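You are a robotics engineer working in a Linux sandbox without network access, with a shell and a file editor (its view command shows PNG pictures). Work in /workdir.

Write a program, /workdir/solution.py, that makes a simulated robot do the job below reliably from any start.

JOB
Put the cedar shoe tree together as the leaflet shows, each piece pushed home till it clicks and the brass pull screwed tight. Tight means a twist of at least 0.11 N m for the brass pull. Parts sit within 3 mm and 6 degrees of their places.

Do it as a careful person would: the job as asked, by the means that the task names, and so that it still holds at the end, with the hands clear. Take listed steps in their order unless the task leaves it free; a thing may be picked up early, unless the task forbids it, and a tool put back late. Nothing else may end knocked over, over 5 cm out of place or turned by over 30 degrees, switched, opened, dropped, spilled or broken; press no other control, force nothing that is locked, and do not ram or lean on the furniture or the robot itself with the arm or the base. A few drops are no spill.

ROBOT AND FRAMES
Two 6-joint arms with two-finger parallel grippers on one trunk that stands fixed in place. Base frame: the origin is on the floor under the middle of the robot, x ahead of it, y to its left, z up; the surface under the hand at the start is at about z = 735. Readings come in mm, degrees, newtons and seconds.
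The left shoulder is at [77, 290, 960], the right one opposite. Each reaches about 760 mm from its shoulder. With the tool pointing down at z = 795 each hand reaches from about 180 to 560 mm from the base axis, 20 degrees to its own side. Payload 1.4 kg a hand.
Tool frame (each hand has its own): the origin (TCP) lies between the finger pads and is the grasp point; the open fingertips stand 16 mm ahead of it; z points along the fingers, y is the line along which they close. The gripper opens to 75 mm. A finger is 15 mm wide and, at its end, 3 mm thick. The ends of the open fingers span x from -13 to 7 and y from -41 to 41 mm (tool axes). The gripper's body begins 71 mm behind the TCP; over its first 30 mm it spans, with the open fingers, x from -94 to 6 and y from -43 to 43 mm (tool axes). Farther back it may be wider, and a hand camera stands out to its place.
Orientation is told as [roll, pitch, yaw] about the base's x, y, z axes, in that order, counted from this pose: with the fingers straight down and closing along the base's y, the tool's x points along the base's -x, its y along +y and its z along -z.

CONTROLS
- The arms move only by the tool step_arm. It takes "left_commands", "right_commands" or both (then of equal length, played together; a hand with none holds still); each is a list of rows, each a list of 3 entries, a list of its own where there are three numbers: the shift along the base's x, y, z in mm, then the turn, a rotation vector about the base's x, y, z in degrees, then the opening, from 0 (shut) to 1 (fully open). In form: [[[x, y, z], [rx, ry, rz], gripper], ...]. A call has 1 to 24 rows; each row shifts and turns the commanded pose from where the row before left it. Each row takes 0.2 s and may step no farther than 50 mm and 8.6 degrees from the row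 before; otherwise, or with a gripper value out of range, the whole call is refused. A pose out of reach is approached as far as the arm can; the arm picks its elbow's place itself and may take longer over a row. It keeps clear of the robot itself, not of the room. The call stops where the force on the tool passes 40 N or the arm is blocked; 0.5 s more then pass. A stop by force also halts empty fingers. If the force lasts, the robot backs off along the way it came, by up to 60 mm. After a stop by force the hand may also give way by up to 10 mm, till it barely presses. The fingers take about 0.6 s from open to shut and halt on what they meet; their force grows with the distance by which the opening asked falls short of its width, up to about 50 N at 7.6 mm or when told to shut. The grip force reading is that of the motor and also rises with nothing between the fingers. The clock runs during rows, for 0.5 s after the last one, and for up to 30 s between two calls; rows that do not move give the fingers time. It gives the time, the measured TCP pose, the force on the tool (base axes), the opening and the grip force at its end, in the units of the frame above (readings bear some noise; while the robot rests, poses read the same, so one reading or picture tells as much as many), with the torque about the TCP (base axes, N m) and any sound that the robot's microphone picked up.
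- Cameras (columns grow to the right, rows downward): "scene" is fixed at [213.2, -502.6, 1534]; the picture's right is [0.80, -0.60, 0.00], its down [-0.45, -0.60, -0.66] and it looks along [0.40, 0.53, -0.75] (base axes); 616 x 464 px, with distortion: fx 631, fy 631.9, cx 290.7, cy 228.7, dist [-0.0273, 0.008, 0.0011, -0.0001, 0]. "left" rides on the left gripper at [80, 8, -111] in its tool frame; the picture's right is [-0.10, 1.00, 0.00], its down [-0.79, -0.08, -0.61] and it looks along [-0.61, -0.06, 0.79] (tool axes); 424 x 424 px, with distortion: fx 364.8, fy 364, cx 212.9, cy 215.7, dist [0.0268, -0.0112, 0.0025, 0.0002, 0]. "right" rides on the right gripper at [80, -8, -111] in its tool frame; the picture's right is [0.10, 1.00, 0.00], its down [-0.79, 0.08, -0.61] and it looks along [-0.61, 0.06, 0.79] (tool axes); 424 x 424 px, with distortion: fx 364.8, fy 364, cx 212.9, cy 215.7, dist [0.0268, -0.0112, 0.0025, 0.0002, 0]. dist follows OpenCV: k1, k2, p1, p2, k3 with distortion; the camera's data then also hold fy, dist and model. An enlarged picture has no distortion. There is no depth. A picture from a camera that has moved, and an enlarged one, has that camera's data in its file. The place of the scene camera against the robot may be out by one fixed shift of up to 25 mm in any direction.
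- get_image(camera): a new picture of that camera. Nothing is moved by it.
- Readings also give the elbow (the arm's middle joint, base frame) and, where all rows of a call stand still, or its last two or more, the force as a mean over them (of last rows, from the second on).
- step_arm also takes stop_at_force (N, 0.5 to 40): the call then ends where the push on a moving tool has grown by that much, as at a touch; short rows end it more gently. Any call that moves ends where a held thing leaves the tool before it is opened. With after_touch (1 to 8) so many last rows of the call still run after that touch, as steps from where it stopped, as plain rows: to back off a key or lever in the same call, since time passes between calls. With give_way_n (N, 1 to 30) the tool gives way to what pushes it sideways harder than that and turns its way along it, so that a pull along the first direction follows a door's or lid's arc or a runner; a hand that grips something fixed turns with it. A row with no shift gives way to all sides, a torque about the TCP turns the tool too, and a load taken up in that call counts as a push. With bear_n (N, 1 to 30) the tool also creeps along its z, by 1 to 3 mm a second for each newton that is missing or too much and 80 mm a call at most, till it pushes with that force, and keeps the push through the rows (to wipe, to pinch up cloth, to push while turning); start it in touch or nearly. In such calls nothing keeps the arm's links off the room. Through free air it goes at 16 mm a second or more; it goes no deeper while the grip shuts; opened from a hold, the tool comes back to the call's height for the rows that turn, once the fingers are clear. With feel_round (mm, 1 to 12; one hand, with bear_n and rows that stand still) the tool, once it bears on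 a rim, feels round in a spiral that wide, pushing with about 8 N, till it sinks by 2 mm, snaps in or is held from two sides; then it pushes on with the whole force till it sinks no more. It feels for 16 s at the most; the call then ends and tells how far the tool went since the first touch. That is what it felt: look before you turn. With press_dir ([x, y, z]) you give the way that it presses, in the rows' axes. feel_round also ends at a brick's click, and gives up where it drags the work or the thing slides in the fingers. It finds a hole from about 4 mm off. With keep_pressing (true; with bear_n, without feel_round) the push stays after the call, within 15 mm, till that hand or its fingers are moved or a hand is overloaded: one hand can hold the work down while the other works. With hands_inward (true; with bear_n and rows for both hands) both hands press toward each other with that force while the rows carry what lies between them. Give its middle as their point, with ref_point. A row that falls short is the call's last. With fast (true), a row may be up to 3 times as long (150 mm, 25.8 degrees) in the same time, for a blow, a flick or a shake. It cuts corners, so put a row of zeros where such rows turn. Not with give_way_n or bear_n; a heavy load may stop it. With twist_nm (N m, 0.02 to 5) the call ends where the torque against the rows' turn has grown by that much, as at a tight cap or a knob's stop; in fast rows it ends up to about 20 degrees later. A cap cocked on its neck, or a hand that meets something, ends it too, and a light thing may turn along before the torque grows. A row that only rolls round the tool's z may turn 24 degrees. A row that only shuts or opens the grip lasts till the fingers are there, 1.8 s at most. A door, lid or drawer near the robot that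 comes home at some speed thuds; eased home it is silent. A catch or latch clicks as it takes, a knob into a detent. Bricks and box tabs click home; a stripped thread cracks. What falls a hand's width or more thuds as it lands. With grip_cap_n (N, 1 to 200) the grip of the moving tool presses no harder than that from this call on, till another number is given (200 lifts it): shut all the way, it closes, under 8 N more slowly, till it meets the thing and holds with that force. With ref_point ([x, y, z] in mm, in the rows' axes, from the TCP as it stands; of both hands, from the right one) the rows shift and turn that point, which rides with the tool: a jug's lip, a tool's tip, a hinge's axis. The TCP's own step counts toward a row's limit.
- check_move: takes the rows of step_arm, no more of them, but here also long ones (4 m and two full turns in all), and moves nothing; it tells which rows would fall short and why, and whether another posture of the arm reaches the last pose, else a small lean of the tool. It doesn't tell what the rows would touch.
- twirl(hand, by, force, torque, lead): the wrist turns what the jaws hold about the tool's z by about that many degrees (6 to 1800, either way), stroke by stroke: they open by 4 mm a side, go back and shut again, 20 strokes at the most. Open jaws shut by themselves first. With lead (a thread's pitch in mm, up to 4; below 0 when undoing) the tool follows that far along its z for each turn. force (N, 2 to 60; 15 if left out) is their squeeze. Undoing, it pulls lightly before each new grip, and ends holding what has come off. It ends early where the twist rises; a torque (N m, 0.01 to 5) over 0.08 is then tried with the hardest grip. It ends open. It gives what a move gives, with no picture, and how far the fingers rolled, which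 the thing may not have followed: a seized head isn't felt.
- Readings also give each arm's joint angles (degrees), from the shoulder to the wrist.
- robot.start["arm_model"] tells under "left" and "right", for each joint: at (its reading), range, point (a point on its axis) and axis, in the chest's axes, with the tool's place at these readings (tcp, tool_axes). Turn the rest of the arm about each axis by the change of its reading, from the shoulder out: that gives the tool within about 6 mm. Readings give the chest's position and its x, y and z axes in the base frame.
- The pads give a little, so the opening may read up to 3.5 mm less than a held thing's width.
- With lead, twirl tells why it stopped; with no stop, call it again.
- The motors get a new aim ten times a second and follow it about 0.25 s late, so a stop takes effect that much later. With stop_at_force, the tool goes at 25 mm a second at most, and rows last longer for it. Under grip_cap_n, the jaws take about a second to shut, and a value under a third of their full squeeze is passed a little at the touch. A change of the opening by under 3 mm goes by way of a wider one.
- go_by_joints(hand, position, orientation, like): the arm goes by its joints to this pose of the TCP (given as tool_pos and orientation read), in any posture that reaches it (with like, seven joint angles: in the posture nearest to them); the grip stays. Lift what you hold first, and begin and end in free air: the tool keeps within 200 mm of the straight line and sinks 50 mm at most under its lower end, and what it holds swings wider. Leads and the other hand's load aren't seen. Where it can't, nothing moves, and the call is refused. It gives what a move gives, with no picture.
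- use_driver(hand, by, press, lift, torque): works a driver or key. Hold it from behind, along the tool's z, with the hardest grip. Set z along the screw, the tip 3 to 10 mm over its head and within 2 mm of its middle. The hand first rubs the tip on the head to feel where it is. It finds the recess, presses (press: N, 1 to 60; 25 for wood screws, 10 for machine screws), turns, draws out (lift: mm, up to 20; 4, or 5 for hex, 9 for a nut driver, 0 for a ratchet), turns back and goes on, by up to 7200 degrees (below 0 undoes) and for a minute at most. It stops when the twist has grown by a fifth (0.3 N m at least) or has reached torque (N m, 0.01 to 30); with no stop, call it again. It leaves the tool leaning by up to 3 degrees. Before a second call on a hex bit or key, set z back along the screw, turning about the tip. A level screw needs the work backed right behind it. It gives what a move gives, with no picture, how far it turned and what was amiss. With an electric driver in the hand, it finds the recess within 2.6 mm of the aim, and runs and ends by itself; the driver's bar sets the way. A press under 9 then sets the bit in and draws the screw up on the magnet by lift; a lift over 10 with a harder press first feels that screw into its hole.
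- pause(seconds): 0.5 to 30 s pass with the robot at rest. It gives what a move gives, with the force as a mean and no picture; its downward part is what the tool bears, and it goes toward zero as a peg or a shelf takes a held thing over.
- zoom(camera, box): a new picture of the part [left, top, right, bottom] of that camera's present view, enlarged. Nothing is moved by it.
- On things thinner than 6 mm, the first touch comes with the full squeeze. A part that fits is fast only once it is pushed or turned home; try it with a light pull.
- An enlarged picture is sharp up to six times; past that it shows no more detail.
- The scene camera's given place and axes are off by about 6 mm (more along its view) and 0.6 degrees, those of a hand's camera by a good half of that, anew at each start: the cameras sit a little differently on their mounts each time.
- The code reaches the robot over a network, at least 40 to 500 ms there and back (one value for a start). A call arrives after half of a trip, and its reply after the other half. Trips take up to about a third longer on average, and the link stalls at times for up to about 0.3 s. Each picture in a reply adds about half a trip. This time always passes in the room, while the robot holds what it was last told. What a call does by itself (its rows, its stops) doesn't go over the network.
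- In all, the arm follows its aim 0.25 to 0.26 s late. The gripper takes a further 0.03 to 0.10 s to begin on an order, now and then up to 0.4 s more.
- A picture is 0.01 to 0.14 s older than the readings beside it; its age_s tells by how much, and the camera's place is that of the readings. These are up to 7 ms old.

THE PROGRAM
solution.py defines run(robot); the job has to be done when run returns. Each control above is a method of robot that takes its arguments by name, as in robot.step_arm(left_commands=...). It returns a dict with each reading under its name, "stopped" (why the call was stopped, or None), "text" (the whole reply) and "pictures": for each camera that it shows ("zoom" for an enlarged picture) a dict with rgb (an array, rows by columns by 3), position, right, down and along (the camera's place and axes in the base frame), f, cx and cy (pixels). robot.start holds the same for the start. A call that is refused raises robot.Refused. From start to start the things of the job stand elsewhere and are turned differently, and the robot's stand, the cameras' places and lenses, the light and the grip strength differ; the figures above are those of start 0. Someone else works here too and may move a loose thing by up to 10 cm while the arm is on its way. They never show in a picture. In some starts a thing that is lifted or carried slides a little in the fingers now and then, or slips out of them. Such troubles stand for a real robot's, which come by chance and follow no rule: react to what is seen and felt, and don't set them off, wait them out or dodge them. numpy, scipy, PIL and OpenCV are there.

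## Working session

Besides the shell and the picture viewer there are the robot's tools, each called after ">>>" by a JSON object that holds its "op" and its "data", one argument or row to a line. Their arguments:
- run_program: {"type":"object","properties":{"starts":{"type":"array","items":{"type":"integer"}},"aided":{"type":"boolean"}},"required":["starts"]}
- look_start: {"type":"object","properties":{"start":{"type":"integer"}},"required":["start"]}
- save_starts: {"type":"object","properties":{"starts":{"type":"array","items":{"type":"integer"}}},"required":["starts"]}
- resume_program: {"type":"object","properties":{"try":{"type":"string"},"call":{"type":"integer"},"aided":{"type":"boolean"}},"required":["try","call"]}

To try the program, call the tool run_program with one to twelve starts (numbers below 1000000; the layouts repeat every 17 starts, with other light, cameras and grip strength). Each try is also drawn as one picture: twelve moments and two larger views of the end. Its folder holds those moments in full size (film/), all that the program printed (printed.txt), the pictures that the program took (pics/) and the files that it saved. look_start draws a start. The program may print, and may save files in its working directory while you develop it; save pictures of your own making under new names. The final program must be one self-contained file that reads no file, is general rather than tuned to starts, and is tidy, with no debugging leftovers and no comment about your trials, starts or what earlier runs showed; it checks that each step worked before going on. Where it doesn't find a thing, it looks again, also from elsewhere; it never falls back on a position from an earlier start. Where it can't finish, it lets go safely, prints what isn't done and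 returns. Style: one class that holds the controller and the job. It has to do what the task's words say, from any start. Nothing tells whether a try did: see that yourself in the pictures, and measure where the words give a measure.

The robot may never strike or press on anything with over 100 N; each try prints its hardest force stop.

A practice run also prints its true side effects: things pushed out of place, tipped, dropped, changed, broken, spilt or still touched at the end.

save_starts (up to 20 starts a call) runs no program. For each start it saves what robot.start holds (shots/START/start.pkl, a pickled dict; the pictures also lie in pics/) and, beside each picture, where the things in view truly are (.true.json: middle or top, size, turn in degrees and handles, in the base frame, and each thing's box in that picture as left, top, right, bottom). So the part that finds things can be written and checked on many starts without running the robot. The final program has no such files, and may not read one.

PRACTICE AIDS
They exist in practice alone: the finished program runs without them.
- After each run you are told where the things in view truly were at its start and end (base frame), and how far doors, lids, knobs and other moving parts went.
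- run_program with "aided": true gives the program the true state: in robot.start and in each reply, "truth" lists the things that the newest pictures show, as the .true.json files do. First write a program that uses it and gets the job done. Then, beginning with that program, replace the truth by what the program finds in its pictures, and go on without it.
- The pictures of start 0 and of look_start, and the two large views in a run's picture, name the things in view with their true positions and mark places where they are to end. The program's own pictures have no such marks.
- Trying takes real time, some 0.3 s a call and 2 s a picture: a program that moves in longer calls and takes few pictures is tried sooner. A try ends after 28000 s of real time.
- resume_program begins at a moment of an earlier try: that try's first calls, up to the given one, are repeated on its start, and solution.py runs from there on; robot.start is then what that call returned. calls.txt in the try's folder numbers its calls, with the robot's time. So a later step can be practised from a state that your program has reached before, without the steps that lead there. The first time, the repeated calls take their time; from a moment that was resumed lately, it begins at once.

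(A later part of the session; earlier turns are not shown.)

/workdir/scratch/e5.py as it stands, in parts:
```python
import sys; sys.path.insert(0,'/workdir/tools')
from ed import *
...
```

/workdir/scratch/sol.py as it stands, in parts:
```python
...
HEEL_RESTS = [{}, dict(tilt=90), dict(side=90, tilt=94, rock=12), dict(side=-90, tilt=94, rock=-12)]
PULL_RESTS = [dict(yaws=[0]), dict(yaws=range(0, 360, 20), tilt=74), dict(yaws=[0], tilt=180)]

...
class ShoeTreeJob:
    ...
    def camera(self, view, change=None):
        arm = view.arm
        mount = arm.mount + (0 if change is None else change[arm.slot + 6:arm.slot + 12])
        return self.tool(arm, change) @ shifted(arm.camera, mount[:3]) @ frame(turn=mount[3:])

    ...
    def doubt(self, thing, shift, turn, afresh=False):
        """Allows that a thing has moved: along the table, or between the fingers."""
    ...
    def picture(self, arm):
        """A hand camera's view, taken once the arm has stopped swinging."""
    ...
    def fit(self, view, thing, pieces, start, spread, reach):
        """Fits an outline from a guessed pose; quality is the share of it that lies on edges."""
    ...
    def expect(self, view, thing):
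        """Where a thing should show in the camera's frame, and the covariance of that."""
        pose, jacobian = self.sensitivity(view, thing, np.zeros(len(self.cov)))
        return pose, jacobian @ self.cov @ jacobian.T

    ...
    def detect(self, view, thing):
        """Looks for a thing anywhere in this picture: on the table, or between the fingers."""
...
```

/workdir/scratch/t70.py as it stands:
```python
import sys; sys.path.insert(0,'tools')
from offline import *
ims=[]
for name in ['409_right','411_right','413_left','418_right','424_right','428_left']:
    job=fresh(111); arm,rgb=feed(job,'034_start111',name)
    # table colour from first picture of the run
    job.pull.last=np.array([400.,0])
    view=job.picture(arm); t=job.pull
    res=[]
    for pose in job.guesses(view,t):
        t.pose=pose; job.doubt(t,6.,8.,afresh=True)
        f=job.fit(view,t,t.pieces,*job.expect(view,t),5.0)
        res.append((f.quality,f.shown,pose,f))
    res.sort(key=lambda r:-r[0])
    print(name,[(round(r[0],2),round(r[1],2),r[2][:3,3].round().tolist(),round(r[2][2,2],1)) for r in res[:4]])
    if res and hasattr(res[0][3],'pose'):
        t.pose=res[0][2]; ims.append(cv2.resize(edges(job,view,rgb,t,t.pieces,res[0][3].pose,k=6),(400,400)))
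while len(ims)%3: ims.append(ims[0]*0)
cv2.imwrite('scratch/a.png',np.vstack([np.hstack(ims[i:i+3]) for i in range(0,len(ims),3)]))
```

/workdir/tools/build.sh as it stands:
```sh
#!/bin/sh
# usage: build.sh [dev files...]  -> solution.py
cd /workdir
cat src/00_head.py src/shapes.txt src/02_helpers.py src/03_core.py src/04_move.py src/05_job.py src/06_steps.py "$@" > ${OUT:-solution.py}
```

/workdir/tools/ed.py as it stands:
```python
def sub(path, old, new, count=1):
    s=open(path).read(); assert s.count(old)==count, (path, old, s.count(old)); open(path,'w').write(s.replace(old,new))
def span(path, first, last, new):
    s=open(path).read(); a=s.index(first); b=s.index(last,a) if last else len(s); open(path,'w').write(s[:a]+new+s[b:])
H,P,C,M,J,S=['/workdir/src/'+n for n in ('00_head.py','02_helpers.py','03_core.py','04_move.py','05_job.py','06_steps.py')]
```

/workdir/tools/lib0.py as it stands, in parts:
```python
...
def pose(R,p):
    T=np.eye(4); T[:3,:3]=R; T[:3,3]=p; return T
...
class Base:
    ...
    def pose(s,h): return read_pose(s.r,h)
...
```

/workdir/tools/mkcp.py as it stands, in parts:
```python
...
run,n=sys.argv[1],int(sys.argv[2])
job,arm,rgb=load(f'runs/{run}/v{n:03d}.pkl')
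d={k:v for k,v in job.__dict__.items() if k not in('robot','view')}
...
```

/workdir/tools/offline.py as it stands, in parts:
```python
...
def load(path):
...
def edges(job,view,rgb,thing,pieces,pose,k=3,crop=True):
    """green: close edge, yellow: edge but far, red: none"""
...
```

```bash
cd /workdir; grep -v "track" runs/053_start21/log.txt | cut -c1-150; echo; echo ==== 25; grep -v "track\|swing\|thrust\|pull height\|\] gap" runs/051_start25/log.txt | awk '/CHECKPOINT brass_pull/{p=1} p' | cut -c1-170 | head -150
```

```text
[63] RECOVER
[64] move right to [ 283.6 -390.   940.9] miss [ 1.   0.4  0.1  0.2  0.  -0. ]
[64] CHECKPOINT side_wing t 108.7
[64] wing misfit [ -2.5 -10.2   0.    0.    0.    0.1]
[64] PICK right side wing
[65] move right to [ 309.1 -176.6  835.8] miss [-0.7  0.8  0.6 -0.1  0.1  0.2]
[67] move right to [ 309.7 -139.6  806.7] miss [-1.3 -0.3 -0.2  0.2  0.1  0.1]
[69] move right to [ 309.9 -138.   802. ] miss [-0.4 -0.2 -1.5 -0.2  0.1  0. ]
[70] move right to [ 310.3 -120.9  755. ] miss [-0.2  1.   1.6  0.2  0.2 -0.4]
[71] move right to [ 310.3 -120.9  755. ] miss [ 0.2 -1.  -0.3 -0.  -0.1  0. ]
[72] move right to [ 310.3 -120.9  755. ] miss [-0.   0.9  0.6 -0.   0.1  0. ]
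[73] gap right 0 -> 24.1 force 30.9
[75] move right to [ 292.7 -122.2  772.7] miss [-0.3 -0.9 -1.  -0.1  0.4  0.1]
[77] move right to [ 296.2 -121.9  767.6] miss [-0.1  0.3  0.5  0.2 -0.2  0.2]
[79] move right to [ 304.7 -122.1  758.2] miss [ 0.8  0.  -0.1 -0.  -0.1 -0.2]
[81] move right to [ 304.7 -122.1  757.1] miss [-1.2  0.1 -0.   0.2  0.1  0.3]
[82] move right to [ 304.7 -122.1  757.1] miss [ 0.5 -1.1  0.2  0.   0.1 -0.3]
[83] move right to [ 304.7 -122.1  757.1] miss [ 0.6  0.3 -0.3 -0.1 -0.1  0.2]
[84] move right to [ 304.7 -122.1  754.6] miss [ 0.8 -0.1  1.4  0.  -0.  -0.2]
[85] gap right 30.1 -> 30.5 force 0.1
[86] move right to [ 304.7 -122.3  809.2] miss [ 0.9  0.8  0.5  0.2 -0.3 -0. ]
[87] move right to [ 335. -142.  837.] miss [ 0.8  0.1  1.   0.1 -0.3  0. ]
[88] wing misfit [  1.3 -14.8   0.    0.    0.   -0.2]
[89] move right to [ 285.4 -127.5  755. ] miss [-1.5  0.6 -0.5  0.1  0.1 -0.1]
[90] move right to [ 285.4 -127.5  755. ] miss [ 1.2  0.6  0.7 -0.1 -0.1 -0.2]
[91] move right to [ 300.5 -125.2  755. ] miss [-1.8 -0.1 -0.6  0.1  0.2 -0.4]
[92] wing misfit [ 0.3 -7.1  0.   0.   0.   0.7]
[93] move right to [ 306.5 -124.3  755. ] miss [-1.3  0.2 -0.1 -0.2  0.5 -0.2]
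[94] wing misfit [ 0.7 -1.3  0.   0.   0.  -0. ]
[95] move right to [ 297.9 -123.5  810. ] miss [ 0.2  0.7  0.2  0.2 -0.  -0.1]
[96] move right to [ 336.6 -140.6  837. ] miss [-0.3  0.2 -0.7  0.  -0.2 -0.3]
[97] wing misfit [-0.5 -1.5  0.   0.   0.  -0.1]
[98] move right to [ 350.3 -147.4  836.8] miss [-0.8  0.  -0.3 -0.1 -0.2 -0.1]
[100] move right to [ 351.4 -111.8  812.4] miss [-1.1 -1.2  0.1 -0.1  0.3  0. ]
[102] move right to [ 351.8 -110.5  807.7] miss [-1.3 -0.4 -0.5 -0.1  0.5 -0.1]
[103] move right to [352.1 -91.7 756. ] miss [-0.3  1.   1.1 -0.1  0.3  0.1]
[104] move right to [352.1 -91.7 756. ] miss [ 1.1 -0.5  0.2  0.1 -0.1  0. ]
[105] move right to [352.1 -91.7 756. ] miss [-0.4  0.6 -0.5  0.1  0.   0.2]
[106] gap right 75.0 -> 75.0 force 0.1
[107] move right to [351.7 -95.1 755.6] miss [ 0.6 -0.1 -1.  -0.1  0.1 -0.2]
  [108] step_arm: heard: snap 
[108] gap right 0 -> 70.0 force 15.3
[109] gap right 75.0 -> 75.0 force 0.1
[110] move right to [ 351.2 -116.8  811.3] miss [ 1.6 -0.1 -0.5 -0.1  0.  -0.1]
[111] move right to [ 352.2 -152.4  835. ] miss [ 0.2  0.2 -0.4  0.2 -0.4 -0.1]
[112] move right to [ 341.2 -141.5  837. ] miss [-1.1  0.  -0.4  0.1  0.1  0.2]
[113] wing misfit [ 0.  -0.3  0.   0.   0.  -0.3]
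[113] RESULT True
[113] CHECKPOINT end t 177.7

==== 25
[218] CHECKPOINT brass_pull t 364.8
[218] PICK right brass pull
[219] move left to [283.6 390.  940.9] miss [ 1.1 -1.3  0.4  0.   0.1  0.1]
[220] move right to [ 451.8 -422.5  828. ] miss [ 0.4  0.4  2.6 -0.2 -0.2 -0.2]
[222] move right to [ 495.5 -406.7  797.4] miss [-0.8  0.4  0.1  0.1  0.  -0.1]
[224] move right to [ 497.8 -405.9  793.1] miss [ 2.2 -0.1 -0.6  0.   0.1 -0.2]
[225] move right to [ 516.7 -399.   758.2] miss [-0.7  0.4 -0.3  0.   0.2  0.2]
[227] PUT brass pull [416.  40. 735.] 20
  [228] step_arm: stopped in row 12 (right hand): the held thing left the tool; the commanded pose is now the measured one stopped in row 12 (right hand): the held thing 
Trouble with the brass pull: the brass pull has slipped out of the fingers.
[228] RECOVER
[230] move right to [ 384.1 -287.6  837.9] miss [-1.2 -0.9 -0.2 -0.6 -0.3 -0.2]
[231] move right to [ 345.9 -301.3  855.5] miss [ 0.7 -0.5  0.7 -0.1  0.  -0.3]
[232] move right to [ 283.6 -390.   940.9] miss [ 0.5  2.  -1.9  0.5  0.2 -0.1]
[233] move right to [ 333.1 -281.8  967. ] miss [ 1.2  1.4 -0.4  0.3  0.  -0.3]
[234] detect right brass pull: True (array([ 403.4, -376.5,  741.9]), 141) 
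[234] PICK right brass pull
[235] move right to [ 319.4 -299.7  793. ] miss [-1.6 -0.8  0.2  0.1  0.  -0. ]
[237] move right to [ 358.1 -335.3  778.3] miss [-1.5 -0.7  0.6 -0.2  0.1  0. ]
Trouble with the brass pull: the brass pull is out of reach.
[238] RECOVER
[240] move right to [ 322.9 -304.7  817.4] miss [ 2.2 -0.3  2.1  0.3 -0.3  0.3]
  [241] step_arm: right hand out of reach, approached as far as the arm can: row 3 (row 3: the arm would meet the robot's body; short by 5.0 mm and 0.0 degrees) 
[241] move right to [ 293.2 -276.4  823.2] miss [ 9.9 -9.1 -2.4 -0.3 -0.1  0.1]
  [243] step_arm: right hand out of reach, approached as far as the arm can: row 1 (row 1: the arm would meet the robot's body; short by 7.0 mm and 0.0 degrees) 
[243] move right to [ 293.2 -276.4  823.2] miss [ 9.9 -9.1 -2.5 -0.3 -0.1  0.1]
  [245] step_arm: right hand out of reach, approached as far as the arm can: row 1 (row 1: the arm would meet the robot's body; short by 8.0 mm and 0.0 degrees) 
[245] move right to [ 293.2 -276.4  823.2] miss [ 9.9 -9.1 -2.4 -0.3 -0.1  0.1]
[247] move right to [ 283.6 -390.   940.9] miss [-1.2 -2.9 -0.5 -0.5  0.2 -0.2]
[247] PICK right brass pull
[248] move right to [ 325.6 -306.2  809.1] miss [-1.9 -0.6 -0.8  0.2  0.5 -0. ]
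[249] detect right brass pull: False  
[250] move right to [ 322.7 -350.   962.3] miss [ 0.7 -1.1 -1.1 -0.2 -0.2  0.1]
[252] move right to [ 342.  -221.3  984.9] miss [-0.6  2.5  2.5  0.1 -0.2  0.5]
[254] move left to [318.2 158.  986.8] miss [-1.  -0.7 -1.3 -0.1  0.5  0.3]
[256] move left to [283.6 390.  940.9] miss [-1.   1.1 -0.5  0.   0.1  0. ]
[257] move right to [ 342.3 -367.3  982.1] miss [-1.1 -0.6 -1.7 -0.   0.6 -0.3]
[258] detect right brass pull: True (array([ 402.2, -377.6,  741.6]), 140) 
[259] move right to [ 325.8 -310.5  812. ] miss [-1.8 -0.7 -1.3  0.5  0.2 -0.2]
[260] detect right brass pull: False  
[261] move right to [ 322.4 -351.1  962.3] miss [ 0.6 -2.1  1.3 -0.2 -0.4 -0.1]
[262] detect right brass pull: True (array([ 401.5, -377.8,  741.3]), 140) 
[263] move right to [ 325.6 -310.6  812.1] miss [-0.9 -0.1 -1.4  0.4  0.4  0.1]
[264] detect right brass pull: False  
[265] move right to [ 322.2 -351.4  962.2] miss [-0.3 -1.1 -1.   0.  -0.2 -0.4]
[266] detect right brass pull: True (array([ 403.3, -378.3,  741.3]), 141) 
[267] move right to [ 327.4 -309.8  810.8] miss [ 0.4 -0.1  0.3  0.3  0.4  0.1]
[268] detect right brass pull: False  
[269] move right to [ 322.7 -351.5  962.5] miss [ 1.4  0.7 -0.5 -0.1 -0.2  0.1]
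[271] move right to [ 342.  -221.3  984.9] miss [-0.5  0.5  1.7  0.2 -0.1  0.3]
[273] move left to [318.2 158.  986.8] miss [-2.3  0.2 -0.6  0.1  0.1 -0.1]
[275] move left to [283.6 390.  940.9] miss [ 0.3  1.7 -0.9 -0.1  0.1  0. ]
[276] move right to [ 342.3 -367.3  982.1] miss [ 0.4 -0.1 -1.8 -0.   0.4 -0.3]
[278] move right to [ 340.  -167.9 1009. ] miss [-2.5  0.   0.3  0.1  0.3  0.2]
[280] move right to [ 369.9 -294.8 1009.6] miss [ 1.7 -1.7 -0.8  0.1 -0.  -0.3]
[282] move left to [ 352.3  214.  1000.3] miss [-0.9 -0.4 -0.1 -0.3 -0.2 -0.2]
[284] move right to [ 288.  -138.2  971.8] miss [-0.6 -0.5  0.3  0.2  0.   0. ]
[286] move right to [ 283.6 -390.   940.9] miss [ 0.2 -0.4  0.7 -0.1 -0.2  0.1]
[287] move left to [279.2 124.6 972.5] miss [ 0.5 -0.4  2.  -0.  -0.1 -0.1]
[289] move left to [283.6 390.  940.9] miss [ 0.5  1.2  0.   0.2 -0.1 -0.1]
[290] move right to [ 314.4 -300.   954.4] miss [-0.2 -0.  -0.6 -0.2 -0.   0.2]
[292] move left to [341.  271.1 974.1] miss [ 0.5 -1.3 -0.4 -0.2 -0.1  0.2]
[294] move left to [280.9 261.6 948. ] miss [-0.8  0.2 -0.1  0.1  0.1 -0.2]
[296] move left to [241.7 118.3 955.6] miss [-0.8 -0.1  0.9 -0.2  0.2 -0.1]
[298] move left to [283.6 390.  940.9] miss [0.1 1.6 0.2 0.2 0.3 0.1]
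[299] move right to [ 244.2 -124.5  954.4] miss [-1.  -0.5 -0.7 -0.1 -0.   0.2]
Trouble with the brass pull: the brass pull is not to be found.
[300] RECOVER
[301] move right to [ 283.6 -390.   940.9] miss [ 1.2 -1.7  0.4 -0.2 -0.1 -0.1]
[302] move right to [ 322.7 -351.5  962.5] miss [ 1.2  0.9 -0.8  0.1 -0.2  0. ]
[303] detect right brass pull: True (array([ 401.1, -372.9,  740.6]), 140) 
[303] PICK right brass pull
[304] move right to [ 323.5 -306.7  810.4] miss [-1.2  0.6 -0.6  0.6  0.7  0. ]
[306] move right to [ 360.9 -338.8  784.2] miss [ 0.2 -0.4 -0.4  0.2 -0.   0. ]
[308] move right to [ 362.4 -339.5  778.3] miss [-1.5 -0.1 -0.8  0.2  0.2  0.1]
[309] move right to [ 381.1 -356.4  746.9] miss [1.4 0.1 0.6 0.3 0.  0.1]
[310] move right to [ 381.1 -356.4  746.9] miss [ 0.9  0.8  0.3 -0.  -0.3  0.1]
[311] move right to [ 381.1 -356.4  746.9] miss [ 0.9 -0.6  0.3 -0.1  0.1 -0.1]
[313] PUT brass pull [448.    0.  742.4] 140
  [314] step_arm: stopped in row 12 (right hand): the held thing left the tool; the commanded pose is now the measured one stopped in row 12 (right hand): the held thing 
Trouble with the brass pull: the brass pull has slipped out of the fingers.
[314] RECOVER
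[316] move right to [ 380.9 -135.5  840.3] miss [ 1.6  2.8  1.8  0.3 -0.5  0.2]
[317] move right to [ 351.9 -106.5  857.2] miss [-1.7 -0.5 -2.7 -0.1  0.3 -0.1]
[318] move right to [ 283.6 -390.   940.9] miss [-1.2 -1.6 -1.5 -0.8  0.1  0.2]
[319] move right to [ 318.  -195.1  970.9] miss [-1.  -0.3 -1.3  0.   0.1 -0. ]
[320] detect right brass pull: True (array([ 420.4, -275.2,  740.5]), -20) 
[320] PICK right brass pull
[321] move right to [ 369.3 -253.   820.3] miss [-0.2  1.1 -0.6  0.1  0.5  0.2]
[323] move right to [ 413.  -272.8  789.5] miss [ 1.6 -1.9 -0.1 -0.1 -0.   0.1]
[325] move right to [ 416.1 -273.8  785.5] miss [ 1.3  0.4 -0.1  0.   0.1  0.2]
[326] move right to [ 434.4 -281.6  750.4] miss [ 0.3 -0.9  0.9 -0.  -0.1 -0.2]
[327] move right to [ 434.4 -281.6  750.4] miss [ 1.4  1.   0.6 -0.1 -0.4  0.3]
[328] move right to [ 434.4 -281.6  750.4] miss [ 0.8 -0.5  0.1  0.  -0.  -0.1]
[330] PUT brass pull [ 400.  -280.   742.4] -86
[331] move right to [ 401.1 -295.5  765.9] miss [-0.9  0.3 -1.5  0.4  0.3 -0.3]
[333] move right to [ 401.1 -295.4  763.6] miss [-1.5  0.9 -0.7  0.3  0.4 -0. ]
[335] move right to [ 401.1 -295.4  751.7] miss [-1.9  0.4 -0.   0.4  0.4 -0.2]
[337] move right to [ 397.4 -265.3  803. ] miss [ 0.7 -1.6  1.2  0.  -0.2 -0.2]
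[338] move right to [ 396.  -227.7  822. ] miss [-0.9 -0.2 -0.9  0.   0.1 -0.2]
[339] PICK right brass pull
[340] move right to [ 401.6 -330.6  846.5] miss [-0.2 -1.7 -0.2 -0.5  0.2  0.6]
[342] move right to [ 400.5 -323.7  790.7] miss [-1.6 -0.5 -0.8  0.1  0.1  0.3]
[344] move right to [ 400.7 -320.4  786.2] miss [-0.6  1.3 -1.1  0.2  0.3  0.1]
[345] move right to [ 399.  -298.7  752.3] miss [ 2.4  0.2  0.4 -0.1  0.1  0.4]
[346] move right to [ 399.  -298.7  752.3] miss [ 0.8 -0.7 -0.1 -0.  -0.1 -0. ]
[347] move right to [ 399.  -298.7  752.3] miss [-0.5  1.   0.1 -0.   0.1  0.1]
[349] PUT brass pull [432.  20. 735.] -26
[351] move right to [425.5  23.1 801.3] miss [-3.4 -0.1 -1.6  0.7  0.5 -0.2]
[353] move right to [425.6  23.  765. ] miss [-2.2 -1.1 -0.2  0.5  0.1 -0.4]
[355] move right to [425.7  22.9 753. ] miss [-0.1  1.4  2.   0.5 -0.3 -0.4]
[357] move right to [392.1  42.2 800.7] miss [-0.4  1.7  1.4  0.4 -0.2 -0. ]
[358] move right to [354.   62.3 811.9] miss [-0.1  0.9  0.2  0.2 -0.2  0.1]
[359] PICK left brass pull
[360] move right to [ 283.6 -390.   940.9] miss [ 0.8 -4.  -0.3 -0.9 -0.6  0.3]
[361] move left to [406.5  30.8 854. ] miss [-0.7 -1.6 -0.8 -0.4 -0.1  0.1]
[363] move left to [428.2  17.8 804. ] miss [-1.3  2.1 -0.3  0.6  0.4  0.2]
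[365] move left to [428.4  17.5 799. ] miss [-0.3 -0.4  1.1  0.   0.1  0.1]
[366] move left to [428.4  17.5 759. ] miss [-1.1  1.1  0.6  0.2  0.2  0.2]
[367] move left to [428.4  17.5 759. ] miss [ 1.2 -0.9 -0.1 -0.  -0.   0.1]
[368] move left to [428.4  17.5 759. ] miss [-0.5  0.9 -1.9 -0.   0.1 -0.1]
[371] move left to [323.3   6.3 844.6] miss [-0.4  1.2 -2.  -0.1  0.2  0.3]
[373] move right to [ 321.4 -249.8  842.1] miss [-0.2 -0.6 -2.1 -0.  -0.1 -0.1]
[375] move right to [ 322.6 -202.3  822. ] miss [-0.2  0.1  1.3  0.3 -0.2 -0. ]
[377] move right to [ 322.8 -199.3  818.1] miss [-0.  -0.2 -0.7 -0.  -0.1 -0.1]
[378] move right to [ 323.3 -171.6  782.6] miss [-0.3  0.6 -0.8  0.3 -0.1  0. ]
[379] move right to [ 323.3 -171.6  782.6] miss [ 1.9  1.2  1.1  0.1 -0.4  0.1]
[380] move right to [ 323.3 -171.6  782.6] miss [-1.7 -0.6 -0.8 -0.   0.4 -0.1]
[382] move left to [323.6   6.4 833.3] miss [-1.5  0.9  0.4 -0.2 -0.1 -0. ]
[383] move left to [323.6   6.4 833.3] miss [ 1.3 -0.2 -0.  -0.1 -0.   0.1]
[385] move left to [323.9   7.1 824.1] miss [-1.   0.4  0.6 -0.1 -0.1  0. ]
[386] move left to [323.9   7.1 824.1] miss [ 1.8  1.2 -0.4 -0.   0.   0.1]
[388] move left to [324.1   7.2 821.5] miss [-0.3 -0.6  0.  -0.1 -0.  -0.1]
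[389] move left to [324.1   7.2 810. ] miss [ 0.4  0.2  6.5 -0.1 -0.  -0. ]
[391] move left to [324.3   7.5 823.9] miss [-0.7  0.3 -1.9  0.3  0.4 -0.1]
[392] move left to [324.7   7.8 823.9] miss [ 1.4 -0.1  0.4  0.1  0.   0.4]
[393] move left to [324.7   7.8 823.9] miss [-0.8 -0.6 -0.2  0.2  0.1 -0. ]
[395] move left to [324.7   7.7 821.4] miss [-0.1  0.5  0.1  0.1  0.1  0.1]
[396] move left to [324.7   7.7 809.9] miss [ 0.1  0.5  7.7  0.  -0.  -0. ]
[398] move left to [324.3   8.4 823.8] miss [ 0.6 -0.4 -0.7  0.   0.1  0. ]
[399] move left to [322.3   5.1 823.8] miss [-0.4  0.4 -1.7  0.   0.1 -0.3]
[400] move left to [322.3   5.1 823.8] miss [ 0.5 -0.4 -0.3 -0.   0.1 -0.3]
[402] move left to [322.2   5.1 821.3] miss [-0.2 -0.1 -0.1 -0.1  0.   0.2]
[403] move left to [322.2   5.1 809.8] miss [ 0.5  0.4  3.4 -0.1 -0.1  0.1]
[410] move left to [323.7   6.8 810. ] miss [ 0.8 -0.   0.7 -0.1  0.   0.3]
[417] move left to [323.5   6.9 810. ] miss [-1.  -0.5  1.1 -0.2  0.1 -0.4]
[424] move left to [323.5   7.  810. ] miss [ 0.9 -1.2  0.3  0.  -0.1 -0.1]
[431] move left to [323.6   7.2 810. ] miss [ 0.2 -0.6  0.7 -0.1 -0.1  0.1]
[438] move left to [323.8   7.3 810. ] miss [ 0.3  0.8 -0.1  0.   0.2  0. ]
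[445] move left to [323.8   7.6 810. ] miss [-0.4 -0.7  1.1 -0.  -0.1 -0.1]
```

```bash
cd /workdir; grep "track right brass" runs/051_start25/log.txt | sed -n 1,60p | cut -c1-120 | tail -22; cat > scratch/t71.py <<'EOF'
import sys; sys.path.insert(0,'tools')
from offline import *
ims=[]
for run,n in [('051_start25',k) for k in (236,238,249,260,305,322,324,341)]:
    job,arm,rgb=load(f'runs/{run}/v{n:03d}.pkl'); view=job.picture(arm); t=job.pull
    job.doubt(t,4.,6.)
    f=job.fit(view,t,t.pieces,*job.expect(view,t),6.0)
    up=(job.camera(view)@f.pose)[2,2]
    print(n,round(f.quality,2),round(f.strain,1),np.degrees(np.arccos(up)).round(1))
    ims.append(cv2.resize(edges(job,view,rgb,t,t.pieces,f.pose,k=6),(400,400)))
cv2.imwrite('scratch/a.png',np.vstack([np.hstack(ims[i:i+4]) for i in range(0,len(ims),4)]))
EOF
python3 scratch/t71.py
```

```text
[238] track right brass pull: True q=[1.0] shown=1.00 n=66 [-0.8  0.4 -0.2 -0.   0.6 -0.1] 
[249] track right brass pull: None q=[0.82, 0.84] shown=1.00 n=61  
[260] track right brass pull: None q=[0.8, 0.82] shown=1.00 n=63  
[264] track right brass pull: None q=[0.84, 0.84] shown=1.00 n=63  
[268] track right brass pull: None q=[0.78, 0.8] shown=1.00 n=63  
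[305] track right brass pull: True q=[0.83, 0.82] shown=1.00 n=60 [-2.2 -5.  -1.3 -0.2  0.6 -0.4] 
[307] track right brass pull: True q=[0.81, 0.89] shown=1.00 n=60 [-0.3  1.  -0.2  1.3  2.3 -0. ] 
[313] track right brass pull held: True q=[0.93] shown=0.71 n=47 [-0.1  0.   0.5 -0.   0.1  0. ] 
[322] track right brass pull: True q=[1.0] shown=1.00 n=75 [0.2 3.7 1.6 0.2 0.3 0.3] 
[324] track right brass pull: True q=[0.95] shown=1.00 n=79 [-0.3  1.8 -1.  -0.   0.8  0. ] 
[330] track right brass pull held: True q=[0.96] shown=0.69 n=53 [ 0.7 -0.1 -0.  -0.3  0.3  0. ] 
[332] track right brass pull held: True q=[1.0] shown=0.68 n=52 [ 0.1 -0.1  0.1 -0.2  0.   0. ] 
[334] track right brass pull held: True q=[1.0] shown=0.69 n=53 [-0.  -0.  -0.  -0.1  0.2  0. ] 
[339] track right brass pull: True q=[0.94] shown=0.96 n=73 [ 0.5 -1.8  0.2 -0.5  1.3 -0.2] 
[341] track right brass pull: True q=[0.96] shown=1.00 n=73 [ 3.8 -4.1 -1.4 -0.8 -0.9 -0.5] 
[343] track right brass pull: True q=[0.88, 0.91] shown=1.00 n=79 [ 0.2  1.2 -0.9 -0.1 -0.5 -0.1] 
[349] track right brass pull held: True q=[0.9, 0.89] shown=0.77 n=60 [ 0.7  0.1  0.6  0.1 -0.3 -0. ] 
[352] track right brass pull held: True q=[0.91, 0.97] shown=0.75 n=59 [-0.1  0.   0.2 -0.  -0.3 -0. ] 
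[354] track right brass pull held: True q=[0.92, 0.96] shown=0.75 n=59 [ 0.   0.   0.  -0.  -0.4 -0. ] 
[359] track right brass pull: True q=[0.98] shown=1.00 n=73 [-4.3 -4.4 -0.6  0.1  0.2 -0.2] 
[374] track right brass pull held: None q=[0.88] shown=0.66 n=29  
[376] track right brass pull held: None q=[0.9] shown=0.67 n=34  
236 1.0 0.5 81.8
238 0.98 0.7 83.9
249 0.85 0.2 82.5
260 0.82 0.7 80.1
305 0.83 0.9 80.7
322 1.0 1.2 74.0
324 0.93 0.8 75.9
341 0.97 2.3 71.0
```

View /workdir/scratch/a.png

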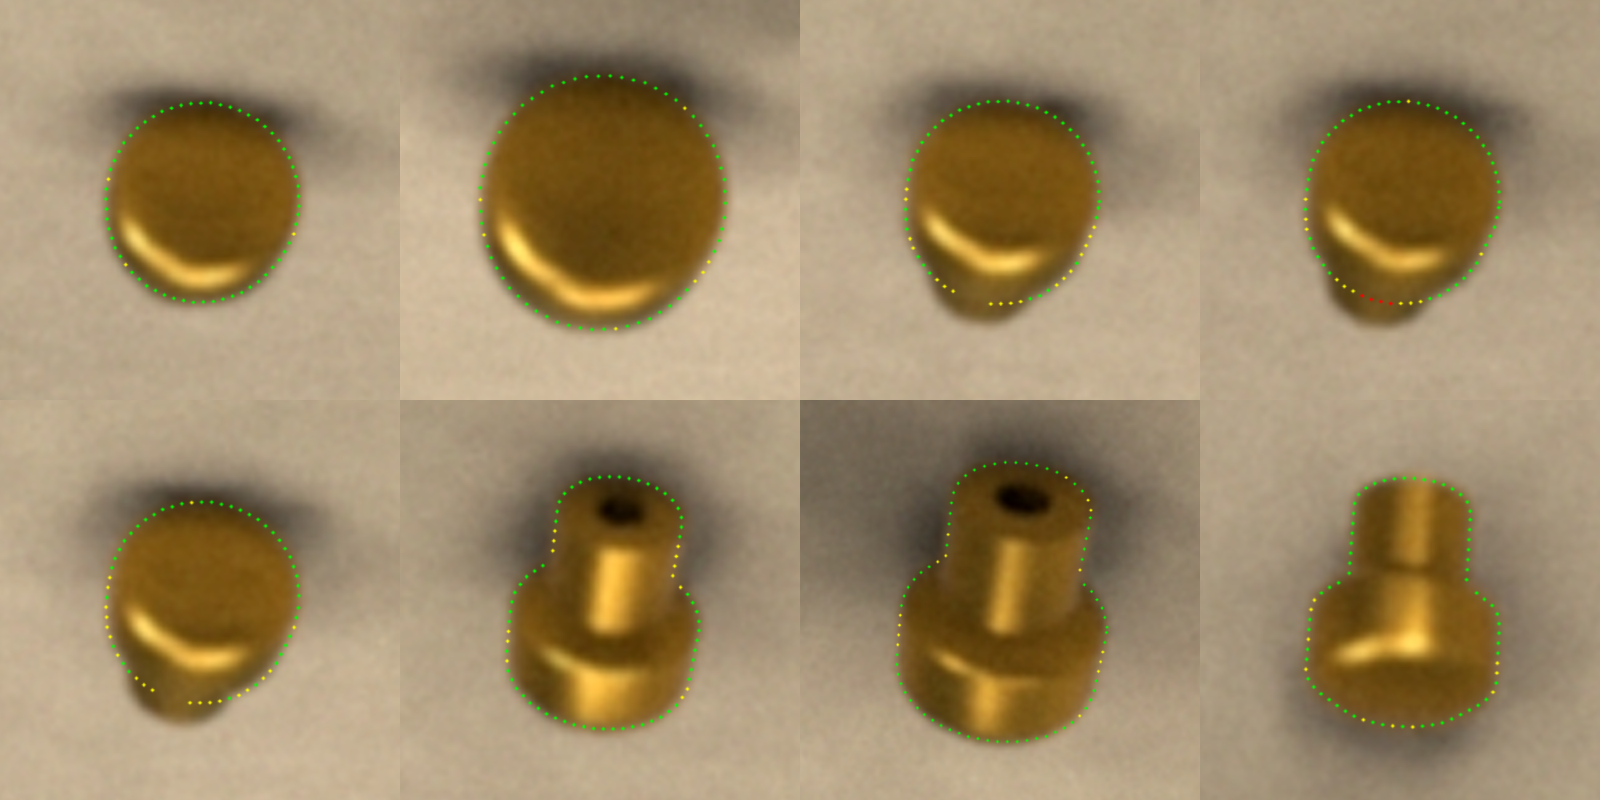

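```bash
cd /workdir; python3 - <<'EOF'
import sys; sys.path.insert(0,'/workdir/tools')
from ed import *
sub(H, "PULL_RESTS = [dict(yaws=[0]), dict(yaws=range(0, 360, 20), tilt=74), dict(yaws=[0], tilt=180)]",
"""PULL_RESTS = [dict(yaws=[0], tilt=tilt) for tilt in (0, 180)]
PULL_RESTS += [dict(yaws=range(0, 360, 20), tilt=tilt) for tilt in (74, 90)]""")
EOF
python3 scratch/t70.py; cat > scratch/t72.py <<'EOF'
import sys; sys.path.insert(0,'tools')
from offline import *
for run,n in [('051_start25',k) for k in (234,236,238,249,251,258,260,262,264,268,270,277,305,320,322,324,341)]:
    job,arm,rgb=load(f'runs/{run}/v{n:03d}.pkl'); view=job.picture(arm); t=job.pull; t.lenience=0
    if t.last is None: t.last=t.pose[:2,3]
    t.pose=None
    r=job.detect(view,t)
    print(n,r,(t.pose[:3,3],np.degrees(np.arccos(t.pose[2,2])).round(1),np.degrees(np.arctan2(t.pose[1,2],t.pose[0,2])).round()) if r else '')
EOF
python3 scratch/t72.py
```

```text
409_right [(np.float64(0.79), np.float64(1.0), [386.0, 71.0, 747.0], np.float64(0.0)), (np.float64(0.73), np.float64(0.95), [391.0, 73.0, 742.0], np.float64(0.3)), (np.float64(0.6), np.float64(0.97), [391.0, 44.0, 747.0], np.float64(0.0)), (np.float64(0.57), np.float64(0.95), [407.0, 55.0, 742.0], np.float64(0.3))]
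411_right [(np.float64(0.91), np.float64(0.66), [402.0, 73.0, 747.0], np.float64(0.0)), (np.float64(0.86), np.float64(0.73), [408.0, 76.0, 742.0], np.float64(0.3)), (np.float64(0.61), np.float64(0.97), [420.0, 73.0, 742.0], np.float64(0.3)), (np.float64(0.55), np.float64(0.71), [403.0, 44.0, 747.0], np.float64(0.0))]
413_left [(np.float64(1.0), np.float64(1.0), [364.0, 13.0, 747.0], np.float64(0.0)), (np.float64(0.94), np.float64(1.0), [374.0, 20.0, 747.0], np.float64(0.0)), (np.float64(0.84), np.float64(1.0), [371.0, 16.0, 742.0], np.float64(0.3)), (np.float64(0.77), np.float64(1.0), [376.0, 6.0, 735.0], np.float64(1.0))]
418_right [(np.float64(0.77), np.float64(0.98), [392.0, 78.0, 747.0], np.float64(0.0)), (np.float64(0.64), np.float64(1.0), [569.0, 367.0, 747.0], np.float64(0.0)), (np.float64(0.6), np.float64(1.0), [568.0, 400.0, 742.0], np.float64(0.3)), (np.float64(0.53), np.float64(1.0), [397.0, 81.0, 742.0], np.float64(0.3))]
424_right [(np.float64(0.78), np.float64(1.0), [390.0, 72.0, 747.0], np.float64(0.0)), (np.float64(0.64), np.float64(0.97), [395.0, 73.0, 742.0], np.float64(0.3)), (np.float64(0.6), np.float64(0.97), [391.0, 53.0, 735.0], np.float64(1.0)), (np.float64(0.57), np.float64(1.0), [385.0, 71.0, 742.0], np.float64(0.3))]
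428_left [(np.float64(1.0), np.float64(1.0), [371.0, 24.0, 747.0], np.float64(0.0)), (np.float64(0.97), np.float64(1.0), [363.0, 19.0, 747.0], np.float64(0.0)), (np.float64(0.79), np.float64(1.0), [369.0, 20.0, 742.0], np.float64(0.3)), (np.float64(0.73), np.float64(1.0), [374.0, 11.0, 735.0], np.float64(1.0))]
234 True (array([ 401.7, -375.8,  746.3]), np.float64(91.9), np.float64(137.0))
236 False 
238 False 
249 False 
251 True (array([ 403. , -378.5,  746.4]), np.float64(91.3), np.float64(136.0))
258 True (array([ 401.5, -378.4,  745.9]), np.float64(92.8), np.float64(136.0))
260 False 
262 True (array([ 401.8, -378.7,  746.1]), np.float64(90.7), np.float64(136.0))
264 False 
268 False 
270 True (array([ 403. , -378.6,  746.8]), np.float64(91.7), np.float64(136.0))
277 True (array([ 400.4, -378. ,  746.4]), np.float64(91.5), np.float64(135.0))
305 False 
320 True (array([ 424.6, -275.5,  741. ]), np.float64(73.2), np.float64(-27.0))
322 True (array([ 423.8, -272.3,  741.8]), np.float64(75.2), np.float64(-27.0))
324 True (array([ 420.5, -272.6,  741.2]), np.float64(75.9), np.float64(-27.0))
341 True (array([ 394.5, -279.3,  740.4]), np.float64(71.5), np.float64(-85.0))
```

```bash
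cd /workdir; grep -v "track\|\] move\|\] gap" runs/051_start110/log.txt | cut -c1-150 | awk '/CHECKPOINT heel/{p=1} p' | head -190
```

```text
[175] CHECKPOINT heel_block t 323.6
[175] PICK left heel block
Trouble with the heel block: the heel block has slid in the fingers.
[185] RECOVER
[187] PUT heel block [528.4  11.  735. ] -128
[187] IKMISS 5.2 [  28.4   77.5   13.8   85.1   73.4 -102. ]
[190] IKMISS 5.2 [  28.4   77.5   13.8   85.1   73.4 -102. ]
[192] IKMISS 5.2 [  28.4   77.5   13.8   85.1   73.4 -102. ]
[211] detect left heel block: True (array([522.5,  14.9, 735. ]), -127) 
[211] PICK left heel block
[239] thrust 4.0 0.0 -> [-20.5   0.3   0.8  -0.1  -0.2  -0.2] F [-0.2, 0.4, 0.1]
[240] thrust 4.0 0.0 -> [-19.9  -0.3   0.   -0.3   0.5   0.4] F [-2.2, 2.5, 0.7]
[241] thrust 4.0 1.5 -> [-19.2  -0.4   0.4  -0.4   0.6   0.2] F [-0.9, 4.7, 1.3]
[242] thrust 4.0 3.0 -> [-18.8  -0.9   0.3  -0.4   0.6   0.3] F [-2.0, 7.8, 3.3]
[243] thrust 4.0 4.5 -> [-17.9  -0.8   0.7  -0.4   0.5   0.3] F [-0.2, 4.3, 1.4]
[244] thrust 0.0 0.0 -> [-21.5   0.3   0.3  -0.3   0.9   0.2] F [0.7, -1.2, -0.6]
[253] thrust 4.0 0.0 -> [-21.1   1.2   1.    0.2  -0.    0.2] F [-1.0, 2.5, -0.2]
[254] thrust 4.0 0.0 -> [-19.7   0.    0.3  -0.2   0.4   0.1] F [-0.9, 2.7, 1.0]
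[255] thrust 4.0 1.5 -> [-18.9  -0.3   0.5  -0.3   0.4   0.3] F [0.0, 3.2, -0.3]
[256] thrust 4.0 3.0 -> [-18.3  -0.5   0.6  -0.4   0.6   0.3] F [-0.6, 3.8, 1.2]
[257] thrust 4.0 4.5 -> [-17.8  -0.7   0.7  -0.4   0.5   0.2] F [0.7, 5.1, 1.6]
[258] thrust 0.0 0.0 -> [-22.1  -0.4   0.6   0.    0.7  -0. ] F [0.5, -1.0, 1.2]
[267] thrust 4.0 0.0 -> [-21.6   0.5   1.7   0.1   0.   -0.2] F [-0.4, 1.4, -0.7]
[268] thrust 4.0 0.0 -> [-19.7   0.1  -0.1  -0.2   0.6   0. ] F [-0.5, 2.0, 0.4]
[269] thrust 4.0 0.0 -> [-19.5  -0.2  -0.3  -0.3   0.8   0.3] F [-1.9, 2.6, 0.0]
[270] thrust 4.0 1.5 -> [-19.   -0.4   0.1  -0.4   0.6   0.3] F [1.0, 1.3, -0.8]
[271] thrust 4.0 3.0 -> [-18.3  -0.4  -0.1  -0.3   0.5   0.3] F [1.1, 4.5, 1.3]
[272] thrust 4.0 4.5 -> [-17.5  -0.3  -0.2  -0.3   0.5   0.3] F [-1.1, 7.0, -0.2]
[273] thrust 0.0 0.0 -> [-21.5   0.1  -0.8  -0.2   1.    0.2] F [1.0, -1.5, -1.0]
[282] thrust 4.0 0.0 -> [-24.3   2.    2.7   0.1   0.1   0.3] F [-0.4, 1.9, 3.7]
[283] thrust 4.0 0.0 -> [-21.6   1.7   2.8   0.2   0.1   0.2] F [0.6, 2.2, 3.4]
[284] thrust 4.0 0.0 -> [-19.4   1.7   3.    0.2   0.1   0.3] F [-0.3, 2.5, 3.8]
[285] thrust 4.0 0.0 -> [-19.3   1.6   3.    0.1   0.2   0.5] F [-0.2, 4.4, 5.5]
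[286] thrust 4.0 1.5 -> [-18.8   1.6   2.8   0.2   0.3   0.6] F [-0.6, 5.7, 4.3]
[287] thrust 4.0 3.0 -> [-18.1   1.6   3.2   0.2   0.3   0.5] F [0.3, 6.5, 4.8]
[288] thrust 4.0 4.5 -> [-17.6   1.5   3.1   0.2   0.5   0.5] F [-0.4, 6.5, 4.6]
[289] thrust 0.0 0.0 -> [-20.3   3.    3.1   0.6   0.5   0.7] F [2.8, -2.5, 6.2]
[297] thrust 4.0 0.0 -> [-23.1  -0.1   1.4  -0.1   0.2   0.2] F [0.7, -1.3, 1.1]
[298] thrust 4.0 0.0 -> [-19.4  -0.3   1.2  -0.    0.1   0.1] F [-0.8, 1.9, 1.3]
[299] thrust 4.0 0.0 -> [-19.2  -0.4   1.   -0.3   0.4   0.3] F [-0.1, 2.7, 4.0]
[300] thrust 4.0 1.5 -> [-18.1  -0.8   1.   -0.6   0.4   0.2] F [-0.1, 4.0, 4.8]
[301] thrust 4.0 3.0 -> [-17.7  -0.9   1.1  -0.5   0.5   0.3] F [-0.7, 5.5, 4.0]
[302] thrust 4.0 4.5 -> [-17.2  -1.1   1.4  -0.4   0.4   0.3] F [-0.2, 7.3, 4.9]
[303] thrust 0.0 0.0 -> [-20.3   0.4   1.3  -0.    0.4   0.3] F [-0.7, 0.7, 2.0]
[312] thrust 4.0 0.0 -> [-22.2   0.6   1.    0.1  -0.3   0.1] F [-0.3, 0.0, 1.2]
[313] thrust 4.0 0.0 -> [-18.7   0.6   1.1   0.2   0.3   0. ] F [-0.6, 1.8, 3.7]
[314] thrust 4.0 0.0 -> [-17.8   0.1   0.8  -0.2   0.4   0.3] F [-2.0, 3.3, 4.5]
[315] thrust 4.0 1.5 -> [-11.3  -0.9   1.4   0.   -0.4  -0.3] F [-0.5, 2.5, 3.3]
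[316] thrust 4.0 1.5 -> [-5.3 -0.5  1.5  0.  -0.5 -0.3] F [-0.6, 2.1, 2.3]
[317] thrust 4.0 1.5 -> [-1.8 -0.5  1.6 -0.1  0.1 -0.3] F [-1.9, 4.5, 3.5]
[318] thrust 4.0 1.5 -> [-1.6 -0.5  1.5 -0.1  0.6  0.1] F [1.0, 3.2, 5.2]
  [319] step_arm: heard: snap 
[319] thrust 4.0 3.0 -> [-0.1 -0.9  1.4 -0.1  0.4 -0.7] F [1.3, 4.4, 5.4]
[320] thrust 0.0 6.0 -> [ 0.9 -1.1  1.9 -0.1 -0.1 -0.8] F [0.6, 5.9, 3.1]
[321] thrust 0.0 0.0 -> [-1.2 -1.   1.1 -0.   0.4 -0.8] F [-0.1, 0.8, 4.8]
[326] CHECKPOINT brass_pull t 588.7
[326] PICK right brass pull
[337] PUT brass pull [424.  20. 735.] 20
[347] PICK left brass pull
[418] swing 50 -120 h 17.9 -> -120 twist 0.06 
[421] swing -120 50 h 9.0 -> 50 twist -0.01 
[422] pull height 6.0
[425] swing 50 -120 h 9.0 -> -120 twist 0.0 
[428] swing -120 50 h 9.0 -> 50 twist -0.02 
[429] pull height 5.5
[432] swing 50 -120 h 9.0 -> -120 twist 0.06 
[435] swing -120 50 h 9.0 -> 50 twist -0.02 
[436] pull height 5.0
[439] swing 50 -120 h 9.0 -> -120 twist 0.04 
[441] swing -120 50 h 9.0 -> 50 twist -0.03 
[442] pull height 4.6
[445] swing 50 -120 h 9.0 -> -120 twist 0.05 
[448] swing -120 50 h 9.0 -> 50 twist -0.03 
[449] pull height 4.1
[452] swing 50 -120 h 9.0 -> -120 twist 0.03 
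[455] swing -120 50 h 9.0 -> 50 twist -0.02 
[456] pull height 3.7
[459] swing 50 -120 h 9.0 -> -120 twist 0.04 
[462] swing -120 50 h 9.0 -> 50 twist -0.02 
[463] pull height 3.2
[466] swing 50 -120 h 9.0 -> -120 twist 0.05 
[469] swing -120 50 h 9.0 -> 50 twist -0.01 
[470] pull height 2.7
[473] swing 50 -120 h 9.0 -> -120 twist 0.06 
[476] swing -120 50 h 9.0 -> 50 twist 0.0 
[477] pull height 2.2
[480] swing 50 -120 h 9.0 -> -120 twist 0.04 
[483] swing -120 50 h 9.0 -> 50 twist 0.0 
[484] pull height 1.9
[487] swing 50 -120 h 9.0 -> -120 twist 0.01 
[490] swing -120 50 h 9.0 -> 50 twist 0.04 
[491] pull height 1.4
[495] swing 50 -120 h 9.0 -> -120 twist 0.03 
[497] swing -120 50 h 9.0 -> 50 twist -0.04 
[498] pull height 0.9
  [501] step_arm: stopped in row 18 (left hand): the torque grew by the amount asked; the commanded pose is now the measured one stopped in row 18 (le
[502] swing 50 -120 h 9.0 -> -71 twist -0.06 stopped in row 18 (left hand): the torque grew by the amount asked; the commanded pose is now the measure
[504] swing -71 50 h 9.0 -> 50 twist -0.04 
[505] pull height 0.6
[508] swing 50 47 h 9.0 -> 48 twist 0.13 
[509] swing 47 44 h 9.0 -> 45 twist 0.17 
[510] swing 44 41 h 9.0 -> 43 twist 0.17 
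[511] swing 41 38 h 9.0 -> 40 twist 0.18 
[512] swing 38 35 h 9.0 -> 38 twist 0.36 
[513] swing 35 32 h 9.0 -> 36 twist 0.52 
[517] pull height -0.9
[521] RECOVER
The shoe tree is put together.
[522] CHECKPOINT end t 1018.8
```

```bash
cd /workdir; tools/build.sh; wc -l solution.py src/0*.py; awk 'length>100' solution.py | wc -l; python -c "import ast;ast.parse(open('solution.py').read())"; ls runs | tail -5
```

```text
  1696 solution.py
   113 src/00_head.py
   335 src/02_helpers.py
   396 src/03_core.py
   190 src/04_move.py
   262 src/05_job.py
   366 src/06_steps.py
  3358 total
0
051_start38
051_start52
051_start59
052_start21
053_start21
```

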